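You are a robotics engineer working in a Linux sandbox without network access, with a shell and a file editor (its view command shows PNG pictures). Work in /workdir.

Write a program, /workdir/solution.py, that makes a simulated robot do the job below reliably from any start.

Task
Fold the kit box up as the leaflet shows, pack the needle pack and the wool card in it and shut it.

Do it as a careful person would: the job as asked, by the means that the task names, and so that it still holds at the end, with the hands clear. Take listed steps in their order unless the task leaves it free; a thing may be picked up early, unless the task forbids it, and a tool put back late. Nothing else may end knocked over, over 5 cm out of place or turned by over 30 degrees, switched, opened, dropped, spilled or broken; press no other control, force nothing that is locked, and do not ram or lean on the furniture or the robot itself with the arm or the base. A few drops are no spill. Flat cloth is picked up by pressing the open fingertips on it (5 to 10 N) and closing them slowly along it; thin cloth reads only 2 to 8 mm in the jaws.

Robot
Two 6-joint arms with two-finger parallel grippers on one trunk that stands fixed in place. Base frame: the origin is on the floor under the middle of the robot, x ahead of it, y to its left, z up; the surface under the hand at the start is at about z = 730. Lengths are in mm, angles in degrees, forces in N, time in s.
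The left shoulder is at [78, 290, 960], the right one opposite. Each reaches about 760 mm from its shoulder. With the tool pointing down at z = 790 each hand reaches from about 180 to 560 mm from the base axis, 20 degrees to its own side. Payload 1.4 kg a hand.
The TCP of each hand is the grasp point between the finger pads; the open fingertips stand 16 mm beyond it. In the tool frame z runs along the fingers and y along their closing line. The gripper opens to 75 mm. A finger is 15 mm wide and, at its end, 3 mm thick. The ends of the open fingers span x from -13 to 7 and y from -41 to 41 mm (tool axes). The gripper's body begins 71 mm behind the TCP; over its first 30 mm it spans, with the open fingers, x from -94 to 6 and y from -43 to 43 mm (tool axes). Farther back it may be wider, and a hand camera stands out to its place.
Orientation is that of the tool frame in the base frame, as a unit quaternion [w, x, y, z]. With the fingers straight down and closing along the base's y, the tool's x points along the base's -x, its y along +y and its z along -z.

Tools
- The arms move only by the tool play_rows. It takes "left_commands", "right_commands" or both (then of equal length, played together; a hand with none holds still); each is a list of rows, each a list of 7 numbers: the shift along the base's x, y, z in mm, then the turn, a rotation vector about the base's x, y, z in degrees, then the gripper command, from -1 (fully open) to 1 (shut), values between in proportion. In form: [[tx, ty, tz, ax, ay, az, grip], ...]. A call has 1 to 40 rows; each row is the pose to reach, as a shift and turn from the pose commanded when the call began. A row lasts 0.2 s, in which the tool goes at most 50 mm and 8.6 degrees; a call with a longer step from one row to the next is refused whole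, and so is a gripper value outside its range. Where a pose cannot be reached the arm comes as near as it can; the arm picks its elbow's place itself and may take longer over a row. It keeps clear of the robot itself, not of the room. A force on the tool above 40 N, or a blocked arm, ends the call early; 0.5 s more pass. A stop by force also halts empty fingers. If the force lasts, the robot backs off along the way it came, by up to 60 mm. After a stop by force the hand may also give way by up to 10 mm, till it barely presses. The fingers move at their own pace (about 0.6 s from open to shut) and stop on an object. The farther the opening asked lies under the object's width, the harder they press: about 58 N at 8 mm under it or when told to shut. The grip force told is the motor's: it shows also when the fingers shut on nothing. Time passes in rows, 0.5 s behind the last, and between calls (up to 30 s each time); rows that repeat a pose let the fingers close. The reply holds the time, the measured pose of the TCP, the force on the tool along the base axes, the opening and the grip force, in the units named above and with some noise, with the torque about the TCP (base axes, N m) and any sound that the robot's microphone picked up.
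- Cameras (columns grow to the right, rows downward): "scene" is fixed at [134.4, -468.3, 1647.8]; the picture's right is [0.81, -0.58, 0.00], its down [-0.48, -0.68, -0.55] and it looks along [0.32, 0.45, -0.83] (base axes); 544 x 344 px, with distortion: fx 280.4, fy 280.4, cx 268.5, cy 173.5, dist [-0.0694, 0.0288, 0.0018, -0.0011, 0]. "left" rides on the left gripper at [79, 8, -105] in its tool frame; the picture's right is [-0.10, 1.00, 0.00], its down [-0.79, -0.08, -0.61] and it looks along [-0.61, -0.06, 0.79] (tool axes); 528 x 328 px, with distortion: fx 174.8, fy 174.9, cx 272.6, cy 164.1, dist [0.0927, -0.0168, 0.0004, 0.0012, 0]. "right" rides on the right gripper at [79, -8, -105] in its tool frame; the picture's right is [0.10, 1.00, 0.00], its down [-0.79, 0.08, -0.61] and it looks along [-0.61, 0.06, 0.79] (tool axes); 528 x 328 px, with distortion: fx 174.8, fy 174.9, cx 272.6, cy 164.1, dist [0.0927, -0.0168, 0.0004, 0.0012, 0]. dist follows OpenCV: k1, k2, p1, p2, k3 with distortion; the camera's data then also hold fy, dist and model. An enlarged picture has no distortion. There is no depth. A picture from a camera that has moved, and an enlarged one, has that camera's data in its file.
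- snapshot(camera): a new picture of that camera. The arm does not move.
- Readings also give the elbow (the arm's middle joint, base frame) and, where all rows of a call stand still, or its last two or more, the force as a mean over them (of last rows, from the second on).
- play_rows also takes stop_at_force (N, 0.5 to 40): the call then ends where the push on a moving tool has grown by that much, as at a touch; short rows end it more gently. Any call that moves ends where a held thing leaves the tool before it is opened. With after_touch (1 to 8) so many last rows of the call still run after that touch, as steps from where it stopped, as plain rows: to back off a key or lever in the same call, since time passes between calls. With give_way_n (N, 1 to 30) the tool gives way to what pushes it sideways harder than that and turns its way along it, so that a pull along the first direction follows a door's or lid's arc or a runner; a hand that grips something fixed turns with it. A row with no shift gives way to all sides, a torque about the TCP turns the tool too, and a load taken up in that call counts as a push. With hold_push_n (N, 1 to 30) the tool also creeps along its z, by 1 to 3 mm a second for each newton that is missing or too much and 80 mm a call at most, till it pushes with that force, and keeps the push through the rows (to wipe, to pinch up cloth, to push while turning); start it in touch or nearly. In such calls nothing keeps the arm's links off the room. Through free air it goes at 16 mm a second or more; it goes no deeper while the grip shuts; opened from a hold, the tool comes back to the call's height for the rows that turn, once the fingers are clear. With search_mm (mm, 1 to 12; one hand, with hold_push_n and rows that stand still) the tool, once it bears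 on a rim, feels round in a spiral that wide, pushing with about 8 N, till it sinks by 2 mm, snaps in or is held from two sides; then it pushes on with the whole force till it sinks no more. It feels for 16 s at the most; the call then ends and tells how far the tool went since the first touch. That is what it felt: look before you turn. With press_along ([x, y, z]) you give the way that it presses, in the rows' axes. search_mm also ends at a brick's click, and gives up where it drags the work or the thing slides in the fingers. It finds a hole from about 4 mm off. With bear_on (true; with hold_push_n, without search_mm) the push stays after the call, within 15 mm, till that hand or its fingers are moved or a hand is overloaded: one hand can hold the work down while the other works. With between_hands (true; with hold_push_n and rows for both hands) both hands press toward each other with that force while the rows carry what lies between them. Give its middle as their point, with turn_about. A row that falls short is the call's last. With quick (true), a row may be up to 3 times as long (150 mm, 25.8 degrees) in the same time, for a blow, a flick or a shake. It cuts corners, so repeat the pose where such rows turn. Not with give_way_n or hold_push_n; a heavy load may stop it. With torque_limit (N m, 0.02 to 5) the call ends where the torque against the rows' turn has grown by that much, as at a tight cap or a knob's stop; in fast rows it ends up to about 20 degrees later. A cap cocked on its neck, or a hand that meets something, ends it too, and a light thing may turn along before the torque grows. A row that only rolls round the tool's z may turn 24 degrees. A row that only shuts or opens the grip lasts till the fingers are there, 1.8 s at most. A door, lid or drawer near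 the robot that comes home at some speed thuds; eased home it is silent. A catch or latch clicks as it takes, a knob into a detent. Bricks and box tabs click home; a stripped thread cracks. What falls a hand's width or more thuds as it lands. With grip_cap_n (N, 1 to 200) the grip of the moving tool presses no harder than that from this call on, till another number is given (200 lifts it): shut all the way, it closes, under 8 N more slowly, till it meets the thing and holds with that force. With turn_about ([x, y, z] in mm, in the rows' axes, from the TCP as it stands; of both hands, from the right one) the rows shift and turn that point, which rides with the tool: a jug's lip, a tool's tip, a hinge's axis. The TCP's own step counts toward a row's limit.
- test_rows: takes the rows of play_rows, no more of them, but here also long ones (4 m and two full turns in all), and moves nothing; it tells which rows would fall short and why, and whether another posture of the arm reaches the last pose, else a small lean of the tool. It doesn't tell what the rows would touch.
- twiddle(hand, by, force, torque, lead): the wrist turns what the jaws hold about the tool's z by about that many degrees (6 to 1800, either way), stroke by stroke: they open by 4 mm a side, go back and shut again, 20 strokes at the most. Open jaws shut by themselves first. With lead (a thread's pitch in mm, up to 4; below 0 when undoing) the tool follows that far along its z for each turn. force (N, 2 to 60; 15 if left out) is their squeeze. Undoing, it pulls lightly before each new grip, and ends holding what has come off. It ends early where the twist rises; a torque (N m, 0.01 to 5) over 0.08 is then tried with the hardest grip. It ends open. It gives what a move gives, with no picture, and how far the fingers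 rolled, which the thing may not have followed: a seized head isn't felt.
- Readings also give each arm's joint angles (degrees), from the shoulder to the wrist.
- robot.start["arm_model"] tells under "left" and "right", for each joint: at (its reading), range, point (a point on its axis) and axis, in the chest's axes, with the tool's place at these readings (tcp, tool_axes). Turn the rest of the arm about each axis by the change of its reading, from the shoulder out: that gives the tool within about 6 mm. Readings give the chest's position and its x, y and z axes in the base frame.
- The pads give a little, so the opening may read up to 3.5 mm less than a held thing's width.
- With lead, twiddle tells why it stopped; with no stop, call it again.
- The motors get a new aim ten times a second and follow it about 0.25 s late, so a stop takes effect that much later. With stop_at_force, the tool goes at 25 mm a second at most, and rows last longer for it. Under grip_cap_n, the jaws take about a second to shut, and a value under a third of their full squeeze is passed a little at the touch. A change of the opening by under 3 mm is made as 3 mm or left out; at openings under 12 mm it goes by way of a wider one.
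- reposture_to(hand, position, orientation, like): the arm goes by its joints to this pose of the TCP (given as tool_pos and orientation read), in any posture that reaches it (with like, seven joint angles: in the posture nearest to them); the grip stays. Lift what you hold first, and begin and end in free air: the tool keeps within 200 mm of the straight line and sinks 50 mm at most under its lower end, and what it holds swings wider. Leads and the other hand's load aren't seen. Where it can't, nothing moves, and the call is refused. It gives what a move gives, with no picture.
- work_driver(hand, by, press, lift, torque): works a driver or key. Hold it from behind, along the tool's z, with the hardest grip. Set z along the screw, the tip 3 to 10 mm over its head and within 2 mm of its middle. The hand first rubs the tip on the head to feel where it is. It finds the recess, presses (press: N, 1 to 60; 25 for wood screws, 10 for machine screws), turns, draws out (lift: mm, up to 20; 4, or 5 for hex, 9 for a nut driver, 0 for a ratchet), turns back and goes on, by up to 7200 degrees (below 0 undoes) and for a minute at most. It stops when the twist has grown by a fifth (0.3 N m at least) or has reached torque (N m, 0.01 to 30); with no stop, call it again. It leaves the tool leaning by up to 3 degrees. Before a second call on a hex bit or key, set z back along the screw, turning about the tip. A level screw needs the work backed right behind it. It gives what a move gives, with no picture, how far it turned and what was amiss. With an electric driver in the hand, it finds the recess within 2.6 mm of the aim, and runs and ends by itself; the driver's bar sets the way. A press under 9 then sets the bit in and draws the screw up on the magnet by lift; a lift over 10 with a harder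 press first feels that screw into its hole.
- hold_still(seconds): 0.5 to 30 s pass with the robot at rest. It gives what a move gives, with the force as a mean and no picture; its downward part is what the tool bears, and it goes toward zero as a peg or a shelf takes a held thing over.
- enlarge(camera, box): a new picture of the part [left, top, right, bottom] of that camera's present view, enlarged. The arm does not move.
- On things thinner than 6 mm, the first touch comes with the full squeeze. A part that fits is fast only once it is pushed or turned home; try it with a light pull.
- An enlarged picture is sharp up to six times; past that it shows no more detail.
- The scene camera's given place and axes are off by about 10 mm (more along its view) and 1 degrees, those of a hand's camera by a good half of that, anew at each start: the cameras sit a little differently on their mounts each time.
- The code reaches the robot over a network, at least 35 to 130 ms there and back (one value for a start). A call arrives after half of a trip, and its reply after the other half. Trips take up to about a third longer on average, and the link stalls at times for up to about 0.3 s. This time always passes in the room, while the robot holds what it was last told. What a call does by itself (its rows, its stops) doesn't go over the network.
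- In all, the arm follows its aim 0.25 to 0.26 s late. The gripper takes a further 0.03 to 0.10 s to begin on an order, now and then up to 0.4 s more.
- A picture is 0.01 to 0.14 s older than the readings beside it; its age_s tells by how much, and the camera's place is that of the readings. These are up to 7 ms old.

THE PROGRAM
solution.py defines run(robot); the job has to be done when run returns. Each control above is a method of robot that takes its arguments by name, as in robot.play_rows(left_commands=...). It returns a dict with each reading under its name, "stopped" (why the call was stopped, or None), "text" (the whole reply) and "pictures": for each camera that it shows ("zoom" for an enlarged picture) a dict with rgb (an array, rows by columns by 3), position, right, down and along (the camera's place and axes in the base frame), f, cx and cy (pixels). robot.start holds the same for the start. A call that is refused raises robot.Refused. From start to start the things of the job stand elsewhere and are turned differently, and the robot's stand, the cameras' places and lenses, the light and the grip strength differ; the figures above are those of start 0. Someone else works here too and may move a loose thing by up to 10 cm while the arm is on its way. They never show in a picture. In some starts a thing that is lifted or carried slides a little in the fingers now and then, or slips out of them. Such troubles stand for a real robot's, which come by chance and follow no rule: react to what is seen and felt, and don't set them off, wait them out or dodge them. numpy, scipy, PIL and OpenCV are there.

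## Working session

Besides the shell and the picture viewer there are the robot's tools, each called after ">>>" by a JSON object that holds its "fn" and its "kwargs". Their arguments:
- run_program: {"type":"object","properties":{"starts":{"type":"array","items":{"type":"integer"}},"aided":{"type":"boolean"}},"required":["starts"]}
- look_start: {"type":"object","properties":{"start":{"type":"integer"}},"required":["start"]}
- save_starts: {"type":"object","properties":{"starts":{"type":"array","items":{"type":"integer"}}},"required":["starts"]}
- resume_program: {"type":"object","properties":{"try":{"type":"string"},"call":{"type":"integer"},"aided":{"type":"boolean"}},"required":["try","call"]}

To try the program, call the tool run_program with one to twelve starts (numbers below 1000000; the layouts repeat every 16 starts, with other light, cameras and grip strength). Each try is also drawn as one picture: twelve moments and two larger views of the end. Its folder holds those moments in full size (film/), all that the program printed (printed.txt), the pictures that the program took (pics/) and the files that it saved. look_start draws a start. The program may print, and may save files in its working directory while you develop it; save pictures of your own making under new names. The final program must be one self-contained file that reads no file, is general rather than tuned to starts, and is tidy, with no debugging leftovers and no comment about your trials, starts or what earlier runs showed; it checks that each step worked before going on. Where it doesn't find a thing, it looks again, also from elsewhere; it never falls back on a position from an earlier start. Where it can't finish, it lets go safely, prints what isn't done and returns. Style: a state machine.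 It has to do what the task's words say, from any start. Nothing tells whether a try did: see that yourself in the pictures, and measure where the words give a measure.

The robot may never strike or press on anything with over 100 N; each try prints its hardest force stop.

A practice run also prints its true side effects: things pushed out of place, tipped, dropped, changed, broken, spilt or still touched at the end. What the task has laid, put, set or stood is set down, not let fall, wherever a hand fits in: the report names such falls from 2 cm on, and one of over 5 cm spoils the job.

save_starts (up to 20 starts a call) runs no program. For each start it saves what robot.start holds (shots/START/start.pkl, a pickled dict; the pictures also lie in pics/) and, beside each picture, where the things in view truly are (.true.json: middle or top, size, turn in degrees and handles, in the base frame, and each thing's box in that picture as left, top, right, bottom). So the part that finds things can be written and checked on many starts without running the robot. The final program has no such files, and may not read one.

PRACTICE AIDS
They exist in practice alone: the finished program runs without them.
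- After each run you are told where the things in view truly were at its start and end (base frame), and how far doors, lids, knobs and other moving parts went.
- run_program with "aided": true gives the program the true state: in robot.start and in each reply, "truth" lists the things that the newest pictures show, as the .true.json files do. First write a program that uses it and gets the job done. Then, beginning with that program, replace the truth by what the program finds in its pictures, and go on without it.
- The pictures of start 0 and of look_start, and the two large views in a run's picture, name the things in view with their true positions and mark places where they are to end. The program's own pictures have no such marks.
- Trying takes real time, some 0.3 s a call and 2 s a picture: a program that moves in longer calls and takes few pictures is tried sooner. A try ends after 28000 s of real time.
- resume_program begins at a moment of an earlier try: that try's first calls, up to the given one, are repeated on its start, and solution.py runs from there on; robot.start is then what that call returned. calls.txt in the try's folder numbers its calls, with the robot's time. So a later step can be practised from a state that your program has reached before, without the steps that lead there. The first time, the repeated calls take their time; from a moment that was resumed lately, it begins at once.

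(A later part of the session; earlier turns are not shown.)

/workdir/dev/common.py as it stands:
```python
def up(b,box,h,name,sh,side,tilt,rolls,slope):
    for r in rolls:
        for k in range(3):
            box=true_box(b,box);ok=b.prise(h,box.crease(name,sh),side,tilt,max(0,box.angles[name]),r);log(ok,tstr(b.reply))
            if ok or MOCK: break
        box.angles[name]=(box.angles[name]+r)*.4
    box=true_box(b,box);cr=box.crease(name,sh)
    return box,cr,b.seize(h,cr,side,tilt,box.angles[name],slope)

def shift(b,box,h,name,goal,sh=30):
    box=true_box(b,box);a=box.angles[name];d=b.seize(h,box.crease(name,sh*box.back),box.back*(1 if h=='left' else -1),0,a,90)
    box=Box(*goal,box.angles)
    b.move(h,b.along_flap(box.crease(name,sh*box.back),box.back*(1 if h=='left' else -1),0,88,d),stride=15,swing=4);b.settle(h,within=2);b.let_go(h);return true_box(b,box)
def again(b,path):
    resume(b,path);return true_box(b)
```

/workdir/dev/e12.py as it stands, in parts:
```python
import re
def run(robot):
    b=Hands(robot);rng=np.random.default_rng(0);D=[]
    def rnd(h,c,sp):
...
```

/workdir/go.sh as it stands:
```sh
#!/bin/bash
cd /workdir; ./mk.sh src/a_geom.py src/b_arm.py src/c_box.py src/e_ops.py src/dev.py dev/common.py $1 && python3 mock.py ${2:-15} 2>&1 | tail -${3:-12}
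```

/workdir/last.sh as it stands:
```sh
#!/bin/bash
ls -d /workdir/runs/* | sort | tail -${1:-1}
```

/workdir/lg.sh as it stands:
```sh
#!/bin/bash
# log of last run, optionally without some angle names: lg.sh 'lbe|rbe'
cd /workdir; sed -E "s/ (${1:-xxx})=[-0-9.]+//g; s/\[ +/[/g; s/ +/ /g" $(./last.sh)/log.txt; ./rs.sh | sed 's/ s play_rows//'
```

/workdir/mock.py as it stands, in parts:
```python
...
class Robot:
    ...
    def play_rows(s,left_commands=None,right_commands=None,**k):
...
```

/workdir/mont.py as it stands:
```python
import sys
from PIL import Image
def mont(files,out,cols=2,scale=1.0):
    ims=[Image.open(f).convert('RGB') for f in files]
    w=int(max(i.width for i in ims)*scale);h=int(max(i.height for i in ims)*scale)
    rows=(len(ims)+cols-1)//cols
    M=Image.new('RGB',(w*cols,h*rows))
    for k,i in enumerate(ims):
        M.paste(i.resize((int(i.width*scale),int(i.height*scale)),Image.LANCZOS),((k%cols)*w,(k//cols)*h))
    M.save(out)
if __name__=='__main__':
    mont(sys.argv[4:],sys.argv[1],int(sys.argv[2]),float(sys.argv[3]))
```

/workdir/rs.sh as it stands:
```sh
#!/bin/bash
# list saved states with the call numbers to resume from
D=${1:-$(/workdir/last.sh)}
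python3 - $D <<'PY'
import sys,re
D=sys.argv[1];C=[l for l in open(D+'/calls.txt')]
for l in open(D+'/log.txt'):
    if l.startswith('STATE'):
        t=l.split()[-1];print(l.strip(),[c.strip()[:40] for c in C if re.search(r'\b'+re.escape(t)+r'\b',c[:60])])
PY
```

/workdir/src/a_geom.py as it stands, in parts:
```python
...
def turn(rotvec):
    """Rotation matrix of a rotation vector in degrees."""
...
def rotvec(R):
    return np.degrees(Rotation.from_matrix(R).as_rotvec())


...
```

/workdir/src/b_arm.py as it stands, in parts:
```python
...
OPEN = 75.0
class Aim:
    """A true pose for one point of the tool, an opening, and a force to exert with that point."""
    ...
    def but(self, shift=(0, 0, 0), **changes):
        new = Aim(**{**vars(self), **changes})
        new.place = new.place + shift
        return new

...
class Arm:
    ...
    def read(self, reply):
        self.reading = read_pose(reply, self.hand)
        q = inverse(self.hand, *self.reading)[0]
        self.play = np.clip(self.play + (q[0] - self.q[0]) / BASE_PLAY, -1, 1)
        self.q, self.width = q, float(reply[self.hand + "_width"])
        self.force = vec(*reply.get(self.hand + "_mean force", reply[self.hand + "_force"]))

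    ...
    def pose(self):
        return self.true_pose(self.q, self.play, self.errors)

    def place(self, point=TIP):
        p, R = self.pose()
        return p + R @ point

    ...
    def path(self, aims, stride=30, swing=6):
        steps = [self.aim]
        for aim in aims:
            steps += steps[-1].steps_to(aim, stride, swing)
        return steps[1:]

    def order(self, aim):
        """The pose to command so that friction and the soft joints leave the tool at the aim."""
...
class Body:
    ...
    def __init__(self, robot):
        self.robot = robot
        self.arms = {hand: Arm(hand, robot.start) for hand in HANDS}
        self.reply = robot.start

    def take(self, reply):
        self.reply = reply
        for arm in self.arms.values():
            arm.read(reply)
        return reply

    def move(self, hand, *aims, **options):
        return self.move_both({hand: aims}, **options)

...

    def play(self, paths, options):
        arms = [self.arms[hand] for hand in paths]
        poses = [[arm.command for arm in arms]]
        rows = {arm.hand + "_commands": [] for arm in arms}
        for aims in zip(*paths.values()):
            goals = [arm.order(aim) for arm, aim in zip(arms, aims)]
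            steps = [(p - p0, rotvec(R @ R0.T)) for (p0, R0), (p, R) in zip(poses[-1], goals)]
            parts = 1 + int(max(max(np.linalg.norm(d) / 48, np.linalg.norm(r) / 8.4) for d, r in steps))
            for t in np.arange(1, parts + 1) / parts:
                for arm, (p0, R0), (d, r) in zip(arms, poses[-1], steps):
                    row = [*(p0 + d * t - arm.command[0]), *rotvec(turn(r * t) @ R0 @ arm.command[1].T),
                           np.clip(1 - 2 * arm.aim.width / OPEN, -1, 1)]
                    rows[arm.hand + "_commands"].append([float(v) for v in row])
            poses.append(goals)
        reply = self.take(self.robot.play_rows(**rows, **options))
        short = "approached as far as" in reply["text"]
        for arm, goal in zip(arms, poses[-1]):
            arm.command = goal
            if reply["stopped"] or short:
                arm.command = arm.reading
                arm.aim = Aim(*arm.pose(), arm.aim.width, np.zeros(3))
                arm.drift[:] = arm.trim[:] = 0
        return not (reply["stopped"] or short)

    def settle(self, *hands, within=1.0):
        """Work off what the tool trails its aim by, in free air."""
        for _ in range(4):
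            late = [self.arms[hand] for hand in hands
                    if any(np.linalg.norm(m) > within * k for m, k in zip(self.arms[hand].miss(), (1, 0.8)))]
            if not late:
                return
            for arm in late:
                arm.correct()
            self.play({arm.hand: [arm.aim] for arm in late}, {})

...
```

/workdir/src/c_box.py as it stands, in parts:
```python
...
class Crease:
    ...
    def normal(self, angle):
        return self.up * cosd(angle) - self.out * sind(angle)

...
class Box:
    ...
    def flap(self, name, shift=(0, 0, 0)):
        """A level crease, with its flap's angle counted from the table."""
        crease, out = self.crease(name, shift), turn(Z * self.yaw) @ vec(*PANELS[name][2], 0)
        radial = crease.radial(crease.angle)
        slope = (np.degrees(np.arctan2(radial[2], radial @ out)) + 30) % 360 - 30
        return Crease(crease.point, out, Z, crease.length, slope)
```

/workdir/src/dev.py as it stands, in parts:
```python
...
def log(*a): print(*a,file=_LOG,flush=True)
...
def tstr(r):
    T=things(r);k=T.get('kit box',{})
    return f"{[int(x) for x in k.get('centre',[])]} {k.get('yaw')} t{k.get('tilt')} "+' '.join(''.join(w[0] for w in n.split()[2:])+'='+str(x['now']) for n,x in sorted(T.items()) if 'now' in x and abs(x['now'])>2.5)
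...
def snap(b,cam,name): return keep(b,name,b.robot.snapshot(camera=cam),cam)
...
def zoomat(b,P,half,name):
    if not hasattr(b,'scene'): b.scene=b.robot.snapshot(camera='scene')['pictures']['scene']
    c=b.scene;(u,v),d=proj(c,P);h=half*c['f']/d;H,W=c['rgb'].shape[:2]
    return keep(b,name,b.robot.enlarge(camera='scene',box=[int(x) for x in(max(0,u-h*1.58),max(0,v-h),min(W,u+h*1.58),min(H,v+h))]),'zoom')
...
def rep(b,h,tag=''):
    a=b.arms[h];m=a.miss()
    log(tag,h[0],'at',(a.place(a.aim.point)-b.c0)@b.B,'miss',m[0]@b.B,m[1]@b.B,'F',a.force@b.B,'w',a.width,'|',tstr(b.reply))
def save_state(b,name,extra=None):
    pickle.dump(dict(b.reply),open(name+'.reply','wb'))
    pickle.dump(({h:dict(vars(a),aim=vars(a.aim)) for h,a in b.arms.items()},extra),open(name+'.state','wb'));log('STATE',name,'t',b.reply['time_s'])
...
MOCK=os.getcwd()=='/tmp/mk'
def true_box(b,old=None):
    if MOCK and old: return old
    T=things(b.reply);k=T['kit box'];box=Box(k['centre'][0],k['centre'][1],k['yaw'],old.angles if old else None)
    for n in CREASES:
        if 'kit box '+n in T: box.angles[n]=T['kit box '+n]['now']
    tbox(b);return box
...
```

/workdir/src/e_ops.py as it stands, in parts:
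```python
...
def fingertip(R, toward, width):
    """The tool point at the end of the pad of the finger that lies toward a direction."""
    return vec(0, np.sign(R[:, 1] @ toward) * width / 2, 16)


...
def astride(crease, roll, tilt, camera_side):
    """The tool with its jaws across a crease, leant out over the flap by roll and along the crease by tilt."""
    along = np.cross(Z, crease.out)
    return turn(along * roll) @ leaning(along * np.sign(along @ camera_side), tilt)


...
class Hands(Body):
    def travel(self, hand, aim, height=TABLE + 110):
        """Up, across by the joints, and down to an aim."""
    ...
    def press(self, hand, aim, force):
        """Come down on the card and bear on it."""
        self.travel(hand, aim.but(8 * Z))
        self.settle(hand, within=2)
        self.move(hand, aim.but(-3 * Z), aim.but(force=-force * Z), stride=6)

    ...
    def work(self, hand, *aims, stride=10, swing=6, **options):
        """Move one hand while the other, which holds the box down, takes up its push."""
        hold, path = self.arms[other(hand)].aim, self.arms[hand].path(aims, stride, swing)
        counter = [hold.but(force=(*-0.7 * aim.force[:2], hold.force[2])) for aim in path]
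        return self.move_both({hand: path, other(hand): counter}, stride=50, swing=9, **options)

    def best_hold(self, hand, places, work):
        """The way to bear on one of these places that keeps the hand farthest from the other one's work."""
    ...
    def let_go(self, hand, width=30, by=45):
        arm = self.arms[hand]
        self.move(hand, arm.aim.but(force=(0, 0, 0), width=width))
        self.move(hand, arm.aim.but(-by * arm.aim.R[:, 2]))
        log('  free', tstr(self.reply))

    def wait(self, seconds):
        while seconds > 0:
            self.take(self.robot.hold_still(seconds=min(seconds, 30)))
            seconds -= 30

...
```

```bash
cd /workdir && cat > dev/e29.py <<'E'
def run(robot):
    b=Hands(robot);box=again(b,'046_start15/topped')
    h='right';o='left';side=-box.away;a=b.arms[h];sh=-20*box.away
    b.move(h,Aim(a.place()+25*box.back,a.pose()[1],0));b.move(h,a.aim.but(25*box.back),a.aim.but(25*box.back+80*Z),a.aim.but(-80*box.back+100*Z));log(tstr(b.reply))
    box=true_box(b,box)
    if MOCK: box=box.but({'front wall':52,'wall top':55,'inner wall':30})
    rest,wt,iw=[box.angles[n] for n in('front wall','wall top','inner wall')];way=[]
    f=box.flap('front wall',sh)
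    def cup(front,z,w,lean,push,down):
        R=astride(f,lean,0,side);return Aim(f.at(front,z)-1.5*f.normal(front),R,w,fingertip(R,-box.back,w),force=push*f.normal(front)-down*Z)
    def at(z,w,down=0,H=3,v=-72): return Aim(box.place(-20,v,z),astride(f,0,0,side),w,force=H*box.back-down*Z)
    b.press(o,b.best_hold(o,[box.place(x,50,3) for x in(-15,0,15)],[at(24,12)]),15)
    b.travel(h,cup(rest,36,50,50,0,0).but(-25*box.back));b.settle(h,within=2)
    b.work(h,cup(rest,36,50,50,0,0),cup(65,36,48,45,1.5,0),cup(78,36,46,40,3,0),cup(88,36,42,35,4.5,0));rep(b,h,'cup');save_state(b,'cupped')
    for z,w,lean in((35,35,25),(34,28,15),(32,22,5),(28,16,0)): b.work(h,cup(90,z,w,lean,4,2),grip_cap_n=20);rep(b,h,'squeeze')
    b.work(h,at(28,0,4),grip_cap_n=8);b.wait(1);rep(b,h,'8N')
    b.work(h,at(28,0,4),grip_cap_n=200);rep(b,h,'58N');snap(b,'right','c1')
    b.work(h,at(28,0,0,0));b.let_go(h,30,60);zoomat(b,box.place(0,-60,30),100,'z0')
E
./go.sh dev/e29.py 046_start15/topped
```

```text
call 1 line 746 arms gap -4
mock ok 23 calls
```

>>> {"fn": "resume_program", "kwargs": {"try": "046_start15", "call": 285, "aided": true}}

```text
start 15: the program crashed; ended at 543 s after 2 calls; force stops 0; side effects: kit box is still touched; picture: runs/047_start15/film.png
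truly, at the start (base frame, mm): kit box middle [443.0, 50.0, 731.0], turned -23.0 degrees; needle pack middle [490.0, -221.0, 740.0], turned -45.0 degrees; kit box inside top [443.0, 52.0, 733.0], turned -23.0 degrees; wool card middle [515.0, 435.0, 739.0], turned -1.0 degrees; kit box left back ear middle [379.0, 187.0, 731.0], turned to 0.0 degrees (shut 90.0, open 0.0); kit box left lid wing middle [427.0, 276.0, 731.0], turned to 0.0 degrees (shut 90.0, open 0.0); kit box back wall middle [482.0, 144.0, 731.0], turned to -0.0 degrees (shut 90.0, open 0.0); kit box left side middle [339.0, 93.0, 731.0], turned to -0.0 degrees (shut 90.0, open 0.0); kit box lid middle [520.0, 234.0, 731.0], turned to 0.0 degrees (shut 90.0, open 0.0); kit box left front ear middle [300.0, -1.0, 731.0], turned to -0.0 degrees (shut 90.0, open 0.0); kit box inner wall middle [381.0, -97.0, 731.0], turned to -0.0 degrees (shut 90.0, open 0.0); kit box wall top middle [392.0, -71.0, 731.0], turned to -0.0 degrees (shut 90.0, open 0.0); kit box front wall middle [403.0, -44.0, 731.0], turned to -0.0 degrees (shut 90.0, open 0.0); kit box lid flap middle [556.0, 319.0, 731.0], turned to 0.0 degrees (shut 90.0, open 0.0); kit box right back ear middle [585.0, 100.0, 731.0], turned to 0.0 degrees (shut 90.0, open 0.0); kit box right lid wing middle [615.0, 197.0, 731.0], turned to 0.0 degrees (shut 90.0, open 0.0)
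truly, at the end (base frame, mm): kit box middle [360.0, 2.0, 731.0], turned 2.0 degrees; needle pack middle [489.0, -231.0, 740.0], turned -39.0 degrees; kit box inside top [360.0, 4.0, 733.0], turned 2.0 degrees; wool card middle [515.0, 435.0, 739.0], turned -1.0 degrees; kit box left side middle [274.0, -1.0, 757.0], turned to 90.2 degrees (shut 90.0, open 0.0); kit box left front ear middle [306.0, -74.0, 757.0], turned to 87.5 degrees (shut 90.0, open 0.0); kit box right back ear middle [416.0, 81.0, 757.0], turned to 83.5 degrees (shut 90.0, open 0.0); kit box left back ear middle [299.0, 79.0, 757.0], turned to 79.6 degrees (shut 90.0, open 0.0); kit box back wall middle [357.0, 105.0, 731.0], turned to 0.0 degrees (shut 90.0, open 0.0); kit box front wall middle [364.0, -90.0, 752.0], turned to 52.1 degrees (shut 90.0, open 0.0); kit box inner wall middle [363.0, -85.0, 795.0], turned to 33.1 degrees (shut 90.0, open 0.0); kit box right side middle [447.0, 5.0, 757.0], turned to 90.2 degrees (shut 90.0, open 0.0); kit box right front ear middle [420.0, -70.0, 757.0], turned to 87.6 degrees (shut 90.0, open 0.0); kit box wall top middle [364.0, -105.0, 775.0], turned to 54.2 degrees (shut 90.0, open 0.0); kit box lid middle [353.0, 201.0, 731.0], turned to -0.0 degrees (shut 90.0, open 0.0); kit box right lid wing middle [455.0, 208.0, 732.0], turned to 0.7 degrees (shut 90.0, open 0.0)
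truly, parts that move: kit box left back ear turns from 90 (shut) to 0 (open) degrees: 0 at the start, 0 to 79.6 on the way, 79.6 at the end; kit box left lid wing turns from 90 (shut) to 0 (open) degrees: 0 at the start, 0 to 0.2 on the way, 0.2 at the end; kit box back wall turns from 90 (shut) to 0 (open) degrees: -0 at the start, -0 to 0.1 on the way, 0 at the end; kit box left side turns from 90 (shut) to 0 (open) degrees: -0 at the start, -0 to 90.2 on the way, 90.2 at the end; kit box lid turns from 90 (shut) to 0 (open) degrees: 0 at the start, -0.1 to 0 on the way, -0 at the end; kit box left front ear turns from 90 (shut) to 0 (open) degrees: -0 at the start, -0 to 101.2 on the way, 87.5 at the end; kit box inner wall turns from 90 (shut) to 0 (open) degrees: -0 at the start, -0 to 62.8 on the way, 33.1 at the end; kit box wall top turns from 90 (shut) to 0 (open) degrees: -0 at the start, -0 to 97 on the way, 54.2 at the end
Traceback (most recent call last):
  File "solution.py", line 746, in run
    b.move(h,Aim(a.place()+25*box.back,a.pose()[1],0));b.move(h,a.aim.but(25*box.back),a.aim.but(25*box.back+80*Z),a.aim.but(-80*box.back+100*Z));log(tstr(b.reply))
                                                       ~~~~~~^^^^^^^^^^^^^^^^^^^^^^^^^^^^^^^^^^^^^^^^^^^^^^^^^^^^^^^^^^^^^^^^^^^^^^^^^^^^^^^^^^^^
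  File "solution.py", line 259, in move
    return self.move_both({hand: aims}, **options)
           ~~~~~~~~~~~~~~^^^^^^^^^^^^^^^^^^^^^^^^^
  File "solution.py", line 270, in move_both
    if not self.play({hand: [path[min(i, len(path) - 1)] for i in range(first, min(first + 20, count))]
           ~~~~~~~~~^^^^^^^^^^^^^^^^^^^^^^^^^^^^^^^^^^^^^^^^^^^^^^^^^^^^^^^^^^^^^^^^^^^^^^^^^^^^^^^^^^^
  File "solution.py", line 289, in play
    reply = self.take(self.robot.play_rows(**rows, **options))
  File "solution.py", line 681, in take
    if getattr(s,'strict',True) and 'approached as far' in r['text']: raise Trouble('short')
                                                                      ^^^^^^^^^^^^^^^^^^^^^^
<run_path>.Trouble: short
```

```bash
cd /workdir && ./lg.sh 'lbe|rbe'; d=$(./last.sh); python3 mont.py v/a.png 2 1 $d/c?.png $d/z?.png
```

```text
NOTE None ['right hand out of reach, approached as far as the arm can: row 1 (row 1: the arm would meet the other arm; short by 13.0 mm and 0.0 degrees)']Traceback (most recent call last):
  File "/workdir/mont.py", line 12, in <module>
    mont(sys.argv[4:],sys.argv[1],int(sys.argv[2]),float(sys.argv[3]))
    ~~~~^^^^^^^^^^^^^^^^^^^^^^^^^^^^^^^^^^^^^^^^^^^^^^^^^^^^^^^^^^^^^^
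  File "/workdir/mont.py", line 4, in mont
    ims=[Image.open(f).convert('RGB') for f in files]
         ~~~~~~~~~~^^^
    fp = builtins.open(filename, "rb")
FileNotFoundError: [Errno 2] No such file or directory: '/workdir/runs/047_start15/c?.png'
```

```bash
cd /workdir && python3 - <<'E'
s=open('dev/e29.py').read()
s=s.replace("    b.move(h,Aim(a.place()+25","    b.move(o,b.arms[o].aim.but(120*box.back+20*Z))\n    b.move(h,Aim(a.place()+25")
open('dev/e29.py','w').write(s)
E
./go.sh dev/e29.py 046_start15/topped
```

```text
mock ok 24 calls
```

>>> {"fn": "resume_program", "kwargs": {"try": "046_start15", "call": 285, "aided": true}}

```text
start 15: the program ran to its end; ended at 570 s after 23 calls; force stops 0; side effects: none; picture: runs/048_start15/film.png
truly, at the start (base frame, mm): kit box middle [443.0, 50.0, 731.0], turned -23.0 degrees; needle pack middle [490.0, -221.0, 740.0], turned -45.0 degrees; kit box inside top [443.0, 52.0, 733.0], turned -23.0 degrees; wool card middle [515.0, 435.0, 739.0], turned -1.0 degrees; kit box left back ear middle [379.0, 187.0, 731.0], turned to 0.0 degrees (shut 90.0, open 0.0); kit box left lid wing middle [427.0, 276.0, 731.0], turned to 0.0 degrees (shut 90.0, open 0.0); kit box back wall middle [482.0, 144.0, 731.0], turned to -0.0 degrees (shut 90.0, open 0.0); kit box left side middle [339.0, 93.0, 731.0], turned to -0.0 degrees (shut 90.0, open 0.0); kit box lid middle [520.0, 234.0, 731.0], turned to 0.0 degrees (shut 90.0, open 0.0); kit box left front ear middle [300.0, -1.0, 731.0], turned to -0.0 degrees (shut 90.0, open 0.0); kit box inner wall middle [381.0, -97.0, 731.0], turned to -0.0 degrees (shut 90.0, open 0.0); kit box wall top middle [392.0, -71.0, 731.0], turned to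 -0.0 degrees (shut 90.0, open 0.0); kit box front wall middle [403.0, -44.0, 731.0], turned to -0.0 degrees (shut 90.0, open 0.0); kit box lid flap middle [556.0, 319.0, 731.0], turned to 0.0 degrees (shut 90.0, open 0.0); kit box right back ear middle [585.0, 100.0, 731.0], turned to 0.0 degrees (shut 90.0, open 0.0); kit box right lid wing middle [615.0, 197.0, 731.0], turned to 0.0 degrees (shut 90.0, open 0.0)
truly, at the end (base frame, mm): kit box middle [362.0, 0.0, 732.0], turned 2.0 degrees; needle pack middle [489.0, -231.0, 740.0], turned -39.0 degrees; kit box inside top [362.0, 2.0, 733.0], turned 2.0 degrees; wool card middle [515.0, 435.0, 739.0], turned -1.0 degrees; kit box left back ear middle [301.0, 77.0, 757.0], turned to 79.6 degrees (shut 90.0, open 0.0); kit box inner wall middle [365.0, -85.0, 793.0], turned to 35.0 degrees (shut 90.0, open 0.0); kit box back wall middle [359.0, 103.0, 732.0], turned to -0.0 degrees (shut 90.0, open 0.0); kit box wall top middle [365.0, -106.0, 775.0], turned to 56.4 degrees (shut 90.0, open 0.0); kit box left side middle [276.0, -2.0, 757.0], turned to 90.1 degrees (shut 90.0, open 0.0); kit box left front ear middle [307.0, -76.0, 757.0], turned to 87.5 degrees (shut 90.0, open 0.0); kit box right back ear middle [418.0, 79.0, 757.0], turned to 83.4 degrees (shut 90.0, open 0.0); kit box front wall middle [365.0, -92.0, 752.0], turned to 52.5 degrees (shut 90.0, open 0.0); kit box right front ear middle [422.0, -72.0, 757.0], turned to 87.5 degrees (shut 90.0, open 0.0); kit box right side middle [448.0, 3.0, 757.0], turned to 90.2 degrees (shut 90.0, open 0.0); kit box lid middle [356.0, 199.0, 731.0], turned to 0.0 degrees (shut 90.0, open 0.0); kit box left lid wing middle [254.0, 199.0, 732.0], turned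 to 0.2 degrees (shut 90.0, open 0.0)
truly, parts that move: kit box left back ear turns from 90 (shut) to 0 (open) degrees: 0 at the start, 0 to 79.6 on the way, 79.6 at the end; kit box left lid wing turns from 90 (shut) to 0 (open) degrees: 0 at the start, 0 to 0.2 on the way, 0.2 at the end; kit box back wall turns from 90 (shut) to 0 (open) degrees: -0 at the start, -0 to 0.1 on the way, -0 at the end; kit box left side turns from 90 (shut) to 0 (open) degrees: -0 at the start, -0 to 90.2 on the way, 90.1 at the end; kit box lid turns from 90 (shut) to 0 (open) degrees: 0 at the start, -0.1 to 0 on the way, 0 at the end; kit box left front ear turns from 90 (shut) to 0 (open) degrees: -0 at the start, -0 to 90 on the way, 87.5 at the end; kit box inner wall turns from 90 (shut) to 0 (open) degrees: -0 at the start, -0 to 64.1 on the way, 35 at the end; kit box wall top turns from 90 (shut) to 0 (open) degrees: -0 at the start, -0 to 97.2 on the way, 56.4 at the end
```

```bash
cd /workdir && ./lg.sh 'lbe|rbe'; d=$(./last.sh); python3 mont.py v/a.png 2 1 $d/c?.png $d/z?.png
```

```text
[360, 0, 731] 2.0 t0 fw=52.1 iw=33.1 lfe=87.5 ls=90.2 rs=90.2 wt=54.2
hold left 30 [-15. 50. 3.] [0.2 -0.5 -0.9]
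cup r at [-21.7 -75.5 39.4] miss [1.7 -3.7 -1.9] [-1.3 0. -0. ] F [-0.5 -3.8 -1.3] w 42.2 | [360, 0, 731] 2.0 t0 fw=90.5 iw=33.3 lfe=90.0 ls=90.1 rs=90.2 wt=54.5
STATE cupped t 557.5
squeeze r at [-22.2 -75.3 38.2] miss [2.2 -2.7 -1.7] [-0.9 -0.1 -0.3] F [-0.9 -4.6 3.7] w 35.3 | [360, 0, 731] 2.0 t0 fw=90.5 iw=34.0 lfe=90.0 ls=90.1 rs=90.2 wt=60.9
squeeze r at [-22.1 -75.4 37.9] miss [2.1 -2.6 -2.4] [-1.1 -0.6 -0.1] F [-2. -5.3 3.5] w 27.7 | [360, 0, 731] 2.0 t0 fw=90.5 iw=39.8 lfe=90.0 ls=90.1 rs=90.2 wt=75.2
NOTE stopped in row 2 (right hand): the held thing left the tool; the commanded pose is now the measured one []
squeeze r at [-22.1 -68.7 55.1] miss [0. 0. 0.] [0. 0. 0.] F [-0.1 0.1 2.3] w 20.1 | [360, 0, 731] 2.0 t0 fw=89.3 iw=47.1 lfe=89.6 ls=90.1 rs=90.2 wt=91.3
squeeze r at [-15.2 -54.7 36.6] miss [-4.8 -23.3 -7.1] [-5.1 0.9 0.2] F [-1.5 -2.9 5.1] w 16.2 | [366, 22, 731] 2.0 t0 fw=89.2 iw=54.3 lfe=89.6 ls=90.1 rs=90.2 wt=96.5
8N r at [-14.4 -48. 34.4] miss [-5.6 -24. -6.4] [-4.9 1.1 0.1] F [0.3 0.6 7.4] w 15.5 | [366, 23, 731] 2.0 t0 fw=89.1 iw=59.9 lfe=89.6 ls=90.1 rs=90.2 wt=97.2
58N r at [-14.6 -48.1 34.4] miss [-5.4 -23.9 -6.4] [-5.1 1.1 0. ] F [0.4 0.4 9.1] w 13.9 | [366, 23, 732] 2.0 t0 fw=88.8 iw=63.8 lfe=89.5 ls=90.1 rs=90.2 wt=96.0
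 free [362, 0, 732] 2.0 t0 fw=52.5 iw=35.0 lfe=87.5 ls=90.1 rs=90.2 wt=56.4
STATE cupped t 557.5 ['295 557.5']
```

```bash
cd /workdir && python3 - <<'E'
s=open('src/b_arm.py').read()
old=s[s.index("    def play(self, paths, options):"):s.index("    def settle(self")]
new='''    def play(self, paths, options):
        arms = [self.arms[hand] for hand in paths]
        poses, steps_done = [[arm.command for arm in arms]], []
        rows = {arm.hand + "_commands": [] for arm in arms}
        for index, aims in enumerate(zip(*paths.values())):
            goals = [arm.order(aim) for arm, aim in zip(arms, aims)]
            steps = [(p - p0, rotvec(R @ R0.T)) for (p0, R0), (p, R) in zip(poses[-1], goals)]
            parts = 1 + int(max(max(np.linalg.norm(d) / 48, np.linalg.norm(r) / 8.4) for d, r in steps))
            for t in np.arange(1, parts + 1) / parts:
                steps_done.append(index)
                for arm, (p0, R0), (d, r) in zip(arms, poses[-1], steps):
                    row = [*(p0 + d * t - arm.command[0]), *rotvec(turn(r * t) @ R0 @ arm.command[1].T),
                           np.clip(1 - 2 * arm.aim.width / OPEN, -1, 1)]
                    rows[arm.hand + "_commands"].append([float(v) for v in row])
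            poses.append(goals)
        reply = self.take(self.robot.play_rows(**rows, **options))
        stopped = reply["stopped"] or ""
        short = "approached as far as" in reply["text"]
        for arm, goal in zip(arms, poses[-1]):
            arm.command = arm.reading if stopped or short else goal
        if "left the tool" in stopped and not self.carrying:
            row = re.search(r"row (\\d+)", stopped)
            first = steps_done[min(int(row.group(1)), len(steps_done)) - 1] if row else -1
            return self.play({hand: path[first:] for hand, path in paths.items()}, options)
        if stopped or short:
            for arm in arms:
                arm.aim = Aim(*arm.pose(), arm.aim.width, np.zeros(3))
                arm.drift[:] = arm.trim[:] = 0
        return not (stopped or short)

'''
s=s.replace(old,new).replace("        self.reply = robot.start\n","        self.reply = robot.start\n        self.carrying = False\n")
open('src/b_arm.py','w').write(s)
s=open('src/a_geom.py').read()
open('src/a_geom.py','w').write("import re\n\n"+s)
E
cat > dev/e30.py <<'E'
def run(robot):
    b=Hands(robot);box=again(b,'048_start15/cupped')
    h='right';o='left';side=-box.away;a=b.arms[h];sh=-20*box.away
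    f=box.flap('front wall',sh)
    def cup(z,w,lean,push,down):
        R=astride(f,lean,0,side);return Aim(f.at(90,z-1.5)-1.5*box.back,R,w,fingertip(R,-box.back,w),force=push*box.back-down*Z)
    for z,w,lean,H in((32,50,28,4.5),(30,47,15,4.5),(24,43,4,4),(17,37,0,3),(12,29,0,2)): b.work(h,cup(z,w,lean,H,1.5),grip_cap_n=25);rep(b,h,'squeeze')
    b.work(h,cup(11,20,0,2,0));rep(b,h,'w20')
    b.work(h,cup(11,10,0,1,0).but(width=0));b.wait(1);rep(b,h,'25N')
    b.work(h,cup(11,10,0,1,0).but(width=0),grip_cap_n=200);rep(b,h,'58N');snap(b,'right','c1');save_state(b,'pinched')
    b.work(h,cup(9,10,0,1,3).but(width=0),grip_cap_n=5);b.wait(1);rep(b,h,'5N')
    b.work(h,cup(11,10,0,0,0).but(width=30),grip_cap_n=200);rep(b,h,'open');b.let_go(h,30,65);zoomat(b,box.place(0,-60,30),100,'z0')
E
./go.sh dev/e30.py 048_start15/cupped
```

```text
mock ok 12 calls
```

>>> {"fn": "resume_program", "kwargs": {"try": "048_start15", "call": 295, "aided": true}}

```text
start 15: the program ran to its end; ended at 575 s after 17 calls; force stops 0; side effects: kit box is still touched; picture: runs/049_start15/film.png
truly, at the start (base frame, mm): kit box middle [443.0, 50.0, 731.0], turned -23.0 degrees; needle pack middle [490.0, -221.0, 740.0], turned -45.0 degrees; kit box inside top [443.0, 52.0, 733.0], turned -23.0 degrees; wool card middle [515.0, 435.0, 739.0], turned -1.0 degrees; kit box left back ear middle [379.0, 187.0, 731.0], turned to 0.0 degrees (shut 90.0, open 0.0); kit box left lid wing middle [427.0, 276.0, 731.0], turned to 0.0 degrees (shut 90.0, open 0.0); kit box back wall middle [482.0, 144.0, 731.0], turned to -0.0 degrees (shut 90.0, open 0.0); kit box left side middle [339.0, 93.0, 731.0], turned to -0.0 degrees (shut 90.0, open 0.0); kit box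 lid middle [520.0, 234.0, 731.0], turned to 0.0 degrees (shut 90.0, open 0.0); kit box left front ear middle [300.0, -1.0, 731.0], turned to -0.0 degrees (shut 90.0, open 0.0); kit box inner wall middle [381.0, -97.0, 731.0], turned to -0.0 degrees (shut 90.0, open 0.0); kit box wall top middle [392.0, -71.0, 731.0], turned to -0.0 degrees (shut 90.0, open 0.0); kit box front wall middle [403.0, -44.0, 731.0], turned to -0.0 degrees (shut 90.0, open 0.0); kit box lid flap middle [556.0, 319.0, 731.0], turned to 0.0 degrees (shut 90.0, open 0.0); kit box right back ear middle [585.0, 100.0, 731.0], turned to 0.0 degrees (shut 90.0, open 0.0); kit box right lid wing middle [615.0, 197.0, 731.0], turned to 0.0 degrees (shut 90.0, open 0.0)
truly, at the end (base frame, mm): kit box middle [360.0, 1.0, 731.0], turned 2.0 degrees; needle pack middle [489.0, -231.0, 740.0], turned -39.0 degrees; kit box inside top [360.0, 2.0, 733.0], turned 2.0 degrees; wool card middle [515.0, 435.0, 739.0], turned -1.0 degrees; kit box wall top middle [363.0, -73.0, 783.0], turned to 80.2 degrees (shut 90.0, open 0.0); kit box left back ear middle [299.0, 77.0, 757.0], turned to 79.5 degrees (shut 90.0, open 0.0); kit box back wall middle [356.0, 103.0, 731.0], turned to 0.1 degrees (shut 90.0, open 0.0); kit box inner wall middle [363.0, -69.0, 759.0], turned to 98.9 degrees (shut 90.0, open 0.0); kit box front wall middle [363.0, -76.0, 757.0], turned to 89.5 degrees (shut 90.0, open 0.0); kit box left front ear middle [306.0, -75.0, 757.0], turned to 89.6 degrees (shut 90.0, open 0.0); kit box right back ear middle [415.0, 79.0, 757.0], turned to 83.5 degrees (shut 90.0, open 0.0); kit box left side middle [274.0, -3.0, 757.0], turned to 90.1 degrees (shut 90.0, open 0.0); kit box right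 front ear middle [420.0, -71.0, 757.0], turned to 89.6 degrees (shut 90.0, open 0.0); kit box right side middle [446.0, 4.0, 757.0], turned to 90.2 degrees (shut 90.0, open 0.0); kit box lid middle [353.0, 200.0, 732.0], turned to -0.1 degrees (shut 90.0, open 0.0); kit box left lid wing middle [251.0, 199.0, 732.0], turned to 0.2 degrees (shut 90.0, open 0.0)
truly, parts that move: kit box left back ear turns from 90 (shut) to 0 (open) degrees: 0 at the start, 0 to 79.6 on the way, 79.5 at the end; kit box left lid wing turns from 90 (shut) to 0 (open) degrees: 0 at the start, 0 to 0.2 on the way, 0.2 at the end; kit box back wall turns from 90 (shut) to 0 (open) degrees: -0 at the start, -0 to 0.1 on the way, 0.1 at the end; kit box left side turns from 90 (shut) to 0 (open) degrees: -0 at the start, -0 to 90.2 on the way, 90.1 at the end; kit box lid turns from 90 (shut) to 0 (open) degrees: 0 at the start, -0.1 to 0 on the way, -0.1 at the end; kit box left front ear turns from 90 (shut) to 0 (open) degrees: -0 at the start, -0 to 90 on the way, 89.6 at the end; kit box inner wall turns from 90 (shut) to 0 (open) degrees: -0 at the start, -0 to 110 on the way, 98.9 at the end; kit box wall top turns from 90 (shut) to 0 (open) degrees: -0 at the start, -0 to 96.7 on the way, 80.2 at the end
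```

```bash
cd /workdir && ./lg.sh 'lbe|rbe|rs|rfe'; d=$(./last.sh); python3 mont.py v/a.png 2 1 $d/c?.png $d/z?.png
```

```text
squeeze r at [-21.9 -75.3 34.1] miss [1.9 -2.7 -2.1] [-0.8 -0.1 0.1] F [-1.2 -4.9 2. ] w 50.5 | [360, 0, 731] 2.0 t0 fw=90.5 iw=33.2 lfe=90.0 ls=90.1 wt=54.3
squeeze r at [-21.7 -74.8 33.3] miss [1.7 -3.2 -3.3] [-0.9 -0.5 -0. ] F [-2. -5.8 3. ] w 47.9 | [360, 0, 731] 2.0 t0 fw=90.5 iw=36.7 lfe=90.0 ls=90.1 wt=66.5
squeeze r at [-21.6 -75. 29.2] miss [1.6 -3. -5.2] [-1.3 -0.2 -0.2] F [-1.7 -4. 3.7] w 43.2 | [360, 0, 731] 2.0 t0 fw=90.5 iw=42.4 lfe=90.0 ls=90.1 wt=78.3
squeeze r at [-21.6 -75.6 23.3] miss [1.6 -2.4 -6.3] [-1.2 -0.3 0.1] F [-1.9 -3.8 3.4] w 37.0 | [360, 0, 731] 2.0 t0 fw=90.5 iw=47.5 lfe=90.0 ls=90.1 wt=87.7
squeeze r at [-21.7 -76.1 16.6] miss [1.7 -1.9 -4.6] [-0.4 -0. -0.5] F [-0.3 -2. 3.8] w 27.4 | [360, 0, 731] 2.0 t0 fw=90.3 iw=55.5 lfe=89.8 ls=90.1 wt=96.7
w20 r at [-21.1 -75. 16.7] miss [1.1 -3. -5.7] [-1.2 -0.4 -0.1] F [2.6 -0.2 1.9] w 21.8 | [360, 0, 731] 2.0 t0 fw=88.8 iw=63.8 lfe=89.6 ls=90.1 wt=96.0
25N r at [-20.4 -72.5 16.6] miss [0.4 -5.5 -5.6] [-1.5 -0. 0. ] F [0.1 -0.3 2. ] w 19.8 | [360, 0, 731] 2.0 t0 fw=88.8 iw=71.7 lfe=89.6 ls=90.1 wt=90.4
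58N r at [-21.1 -75.8 17.6] miss [1.1 -2.2 -6.6] [-1.3 -0.1 -0.4] F [1.2 -0.1 3.8] w 8.6 | [360, 1, 731] 2.0 t0 fw=89.9 iw=110.0 lfe=89.6 ls=90.1 wt=70.2
STATE pinched t 567.8
NOTE None ['heard: click, click']
5N r at [-21.2 -76.4 15.5] miss [1.2 -1.6 -6.5] [-1.1 -0. -0.4] F [-0.4 -0.6 7.8] w 9.2 | [360, 1, 731] 2.0 t0 fw=89.6 iw=100.2 lfe=89.6 ls=90.1 wt=80.2
open r at [-19.5 -78.2 15.4] miss [-0.5 0.2 -4.4] [-0.6 0.4 -0.4] F [-1. 0.8 0. ] w 30.4 | [360, 1, 731] 2.0 t0 fw=89.5 iw=98.9 lfe=89.6 ls=90.1 wt=80.2
 free [360, 1, 731] 2.0 t0 fw=89.5 iw=98.9 lfe=89.6 ls=90.1 wt=80.2
STATE pinched t 567.8 ['304 567.8']
```

```bash
cd /workdir; ls dev; for i in 3 4 5 6 7 8 9 10; do f=dev/e$i.py; [ -f $f ] && { echo "== $f"; grep -vE '^\s*$' $f | cut -c1-200 | tail -n +2 | head -14; }; done | head -90
```

```text
common.py
e1.py
e10.py
e11.py
e12.py
e13.py
e14.py
e15.py
e16.py
e17.py
e18.py
e19.py
e2.py
e20.py
e21.py
e22.py
e23.py
e24.py
e25.py
e26.py
e27.py
e28.py
e29.py
e3.py
e30.py
e4.py
e5.py
e6.py
e7.py
e8.py
e9.py
kin.py
lib0.py
model0.py
plan.py
== dev/e3.py
    b=Bot(robot)
    b.c0=np.array([443,50,730.]);b.B=rot(Z,-22.8)
    W=lambda u,v,z:b.c0+b.B@[u,v,z]
    h='left'
    b.go('right',[300,-250,950])
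    R0=rot(Y,-2.5)@rot(Z,-90)@DOWN
    off=(0,37.5,16)
    b.tip(h,(-76,10,40),R0,75,off);b.go(h)
    dp,Q=b.calib(h,'l0');Qb=b.B.T@Q.T@b.B;dp=dp@b.B
    def L(u,z,a,w,**k): 
        b.tip(h,np.array((u,10,z))-dp,Qb@rot(Y,a)@R0,w,(0,off[1],16),**k);b.rep(h,(u,z,a,w))
    for a in(0,15,30,40): print(a,ik(h,W(-76,10,3)-b.B@rot(Y,a)@R0@off,b.B@rot(Y,a)@R0))
    L(-76,10,0,75);L(-76,-10,0,75);L(-76,-25,0,75)
    b.snap(h,'l1')
== dev/e4.py
    b=Bot(robot);T=truth(b,robot.start) if 'truth' in robot.start else None
    c0=np.array(T['kit box']['centre'],float);rng=np.random.default_rng(1)
    for h,s in(('left',1),('right',-1)): b.go(h,[250,480*s,960],DOWN,75)
    for h,s in(('left',1),('right',-1)):
        k=0
        while k<22:
            R=rot(X,rng.uniform(-35,35))@rot(Y,rng.uniform(-40,20))@rot(Z,rng.uniform(-150,150))@DOWN
            look=R@np.array([-.4,0,.92]);
            if look[2]>-.7: continue
            cam=c0+[rng.uniform(-60,60),rng.uniform(-90,90),0]-look*rng.uniform(230,330)
            p=cam-R@[79,0,-105]
            if p[2]<800 or p[0]>c0[0]+60 or p[0]<260 or (p+R@WT)[0]>c0[0]+80: continue
            path=b.path(h,[(p,R,0 if k%4==3 else 75)])
            if min(margin(h,a,Q) for a,Q,_ in path)<8: continue
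== dev/e5.py
    b=Body(robot);tbox(b,robot.start)
    C=pickle.load(open('/workdir/cal2.pkl','rb'))
    for h in HANDS: b.arms[h].errors=C['runs/009_start15/',h];b.arms[h].aim=Aim(*b.arms[h].pose(),75,np.zeros(3))
    W=lambda u,v,z:b.c0+b.B@[u,v,z]
    h='left';a=b.arms[h]
    b.move('right',Aim([280,-330,950],DOWN))
    R0=turn(-90*Z)@DOWN
    def A(u,z,roll,w,f=0,y=37.5): return Aim(W(u,10,z),b.B@turn(Y*roll)@R0,w,(0,y,16),(0,0,-f))
    def go(tag,*aims,**k): b.move(h,*aims,**k);rep(b,h,tag)
    ang=lambda:things(b.reply)['kit box left side']['now']
    def pas(rolls,cap,name,w=57):
        roll=-2.5
        b.move(h,A(-73,45,roll,75));b.move(h,A(-73,9,roll,75));b.settle(h)
        b.move(h,A(-73,-3,roll,75),stride=6)
== dev/e6.py
    b=Body(robot);resume(b,'015_start15/s90')
    W=lambda u,v,z:b.c0+b.B@[u,v,z]
    h='left';a=b.arms[h]
    R0=turn(-28*X)@turn(-90*Z)@DOWN
    def go(tag,*aims,**k): b.move(h,*aims,**k);rep(b,h,tag)
    ang=lambda:things(b.reply)['kit box left side']['now']
    def at(t,lean,w,r=20):
        k=np.radians(t);return Aim(W(-86.5-r*np.cos(k),0,1.5+r*np.sin(k)),b.B@turn(Y*lean)@R0,w)
    for top,hold in((120,0),(120,0),(120,3),(120,10),(120,30),(120,90),(135,0),(135,30)):
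        tbox(b);t0=ang();l0=max(t0-90,-30)
        b.move(h,at(t0,l0,50));b.move(h,a.aim.but(width=0),grip_cap_n=50)
        go(top,*[at(t,t-90,0) for t in np.linspace(l0+90,top,8)[1:]])
        for i in range(0,hold,30): log(tstr(robot.hold_still(seconds=min(hold,30))))
        tbox(b);b.move(h,*[at(t,t-90,0) for t in np.linspace(top,t0+10,5)[1:]])
== dev/e7.py
    b=Body(robot);resume(b,'015_start15/s90')
    W=lambda u,v,z:b.c0+b.B@[u,v,z]
    h='left';a=b.arms[h]
    RL=b.B@turn(-25*X)@turn(-90*Z)@DOWN
    RR=b.B@turn(30*X)@DOWN
    def go(tag,*aims,**k): b.move(h,*aims,**k);rep(b,h,tag)
    ang=lambda:things(b.reply)['kit box left side']['now']
    b.move(h,a.aim.but(Z*50));b.move(h,Aim(W(-150,40,80),RL,0),Aim(W(-140,40,15),RL,0))
    b.move('right',Aim(W(20,-50,90),RR,0));b.move('right',Aim(W(20,-50,10),RR,0));b.settle('right','left')
    b.move('right',Aim(W(20,-50,0),RR,0),Aim(W(20,-50,3),RR,0,force=(0,0,-22)),stride=6);rep(b,'right')
    def wall(t,r=34):
        k=np.radians(t);n=b.B@vec(np.sin(k),0,np.cos(k));f=min(t,170)*0.02
        return Aim(W(-86.5-r*np.cos(k),40,1.5+r*np.sin(k))-3*n,RL,0,force=n*f*(t>50))
    t0=ang()
== dev/e8.py
    b=start15(robot);box=true_box(b)
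    b.move('right',Aim([280,-330,950],DOWN))
    def slide(h,goal,v):
        R=tool_axes(-Z,-box.away);b.press(h,box.place(0,v,3),R,9,75);rep(b,h,'pressed')
        a=b.arms[h];d=goal.place(0,v,3)-box.place(0,v,3)
        b.move(h,a.aim.but(d,R=tool_axes(-Z,-goal.away),force=-9*Z+2.5*unit(d)),stride=15,swing=4);rep(b,h,'slid');b.lift(h)
        return true_box(b,box)
    box=slide('left',Box(420,50,0),0)
    box=slide('left',Box(400,-90,-15),100)
    zoomat(b,box.place(0,100),250,'z0');b.take(robot.hold_still(seconds=.5))
    for roll in(20,30):
        box=true_box(b,box);log(b.prise('left',box.crease('left lid wing'),box.back,roll,3),tstr(b.reply))
    box=true_box(b,box);b.travel('left',Aim(box.place(-130,260,110),leaning(box.back,25),0))
    b.press('right',box.place(15,138,3),leaning(-box.back,30),20);rep(b,'right');save_state(b,'s1')
```

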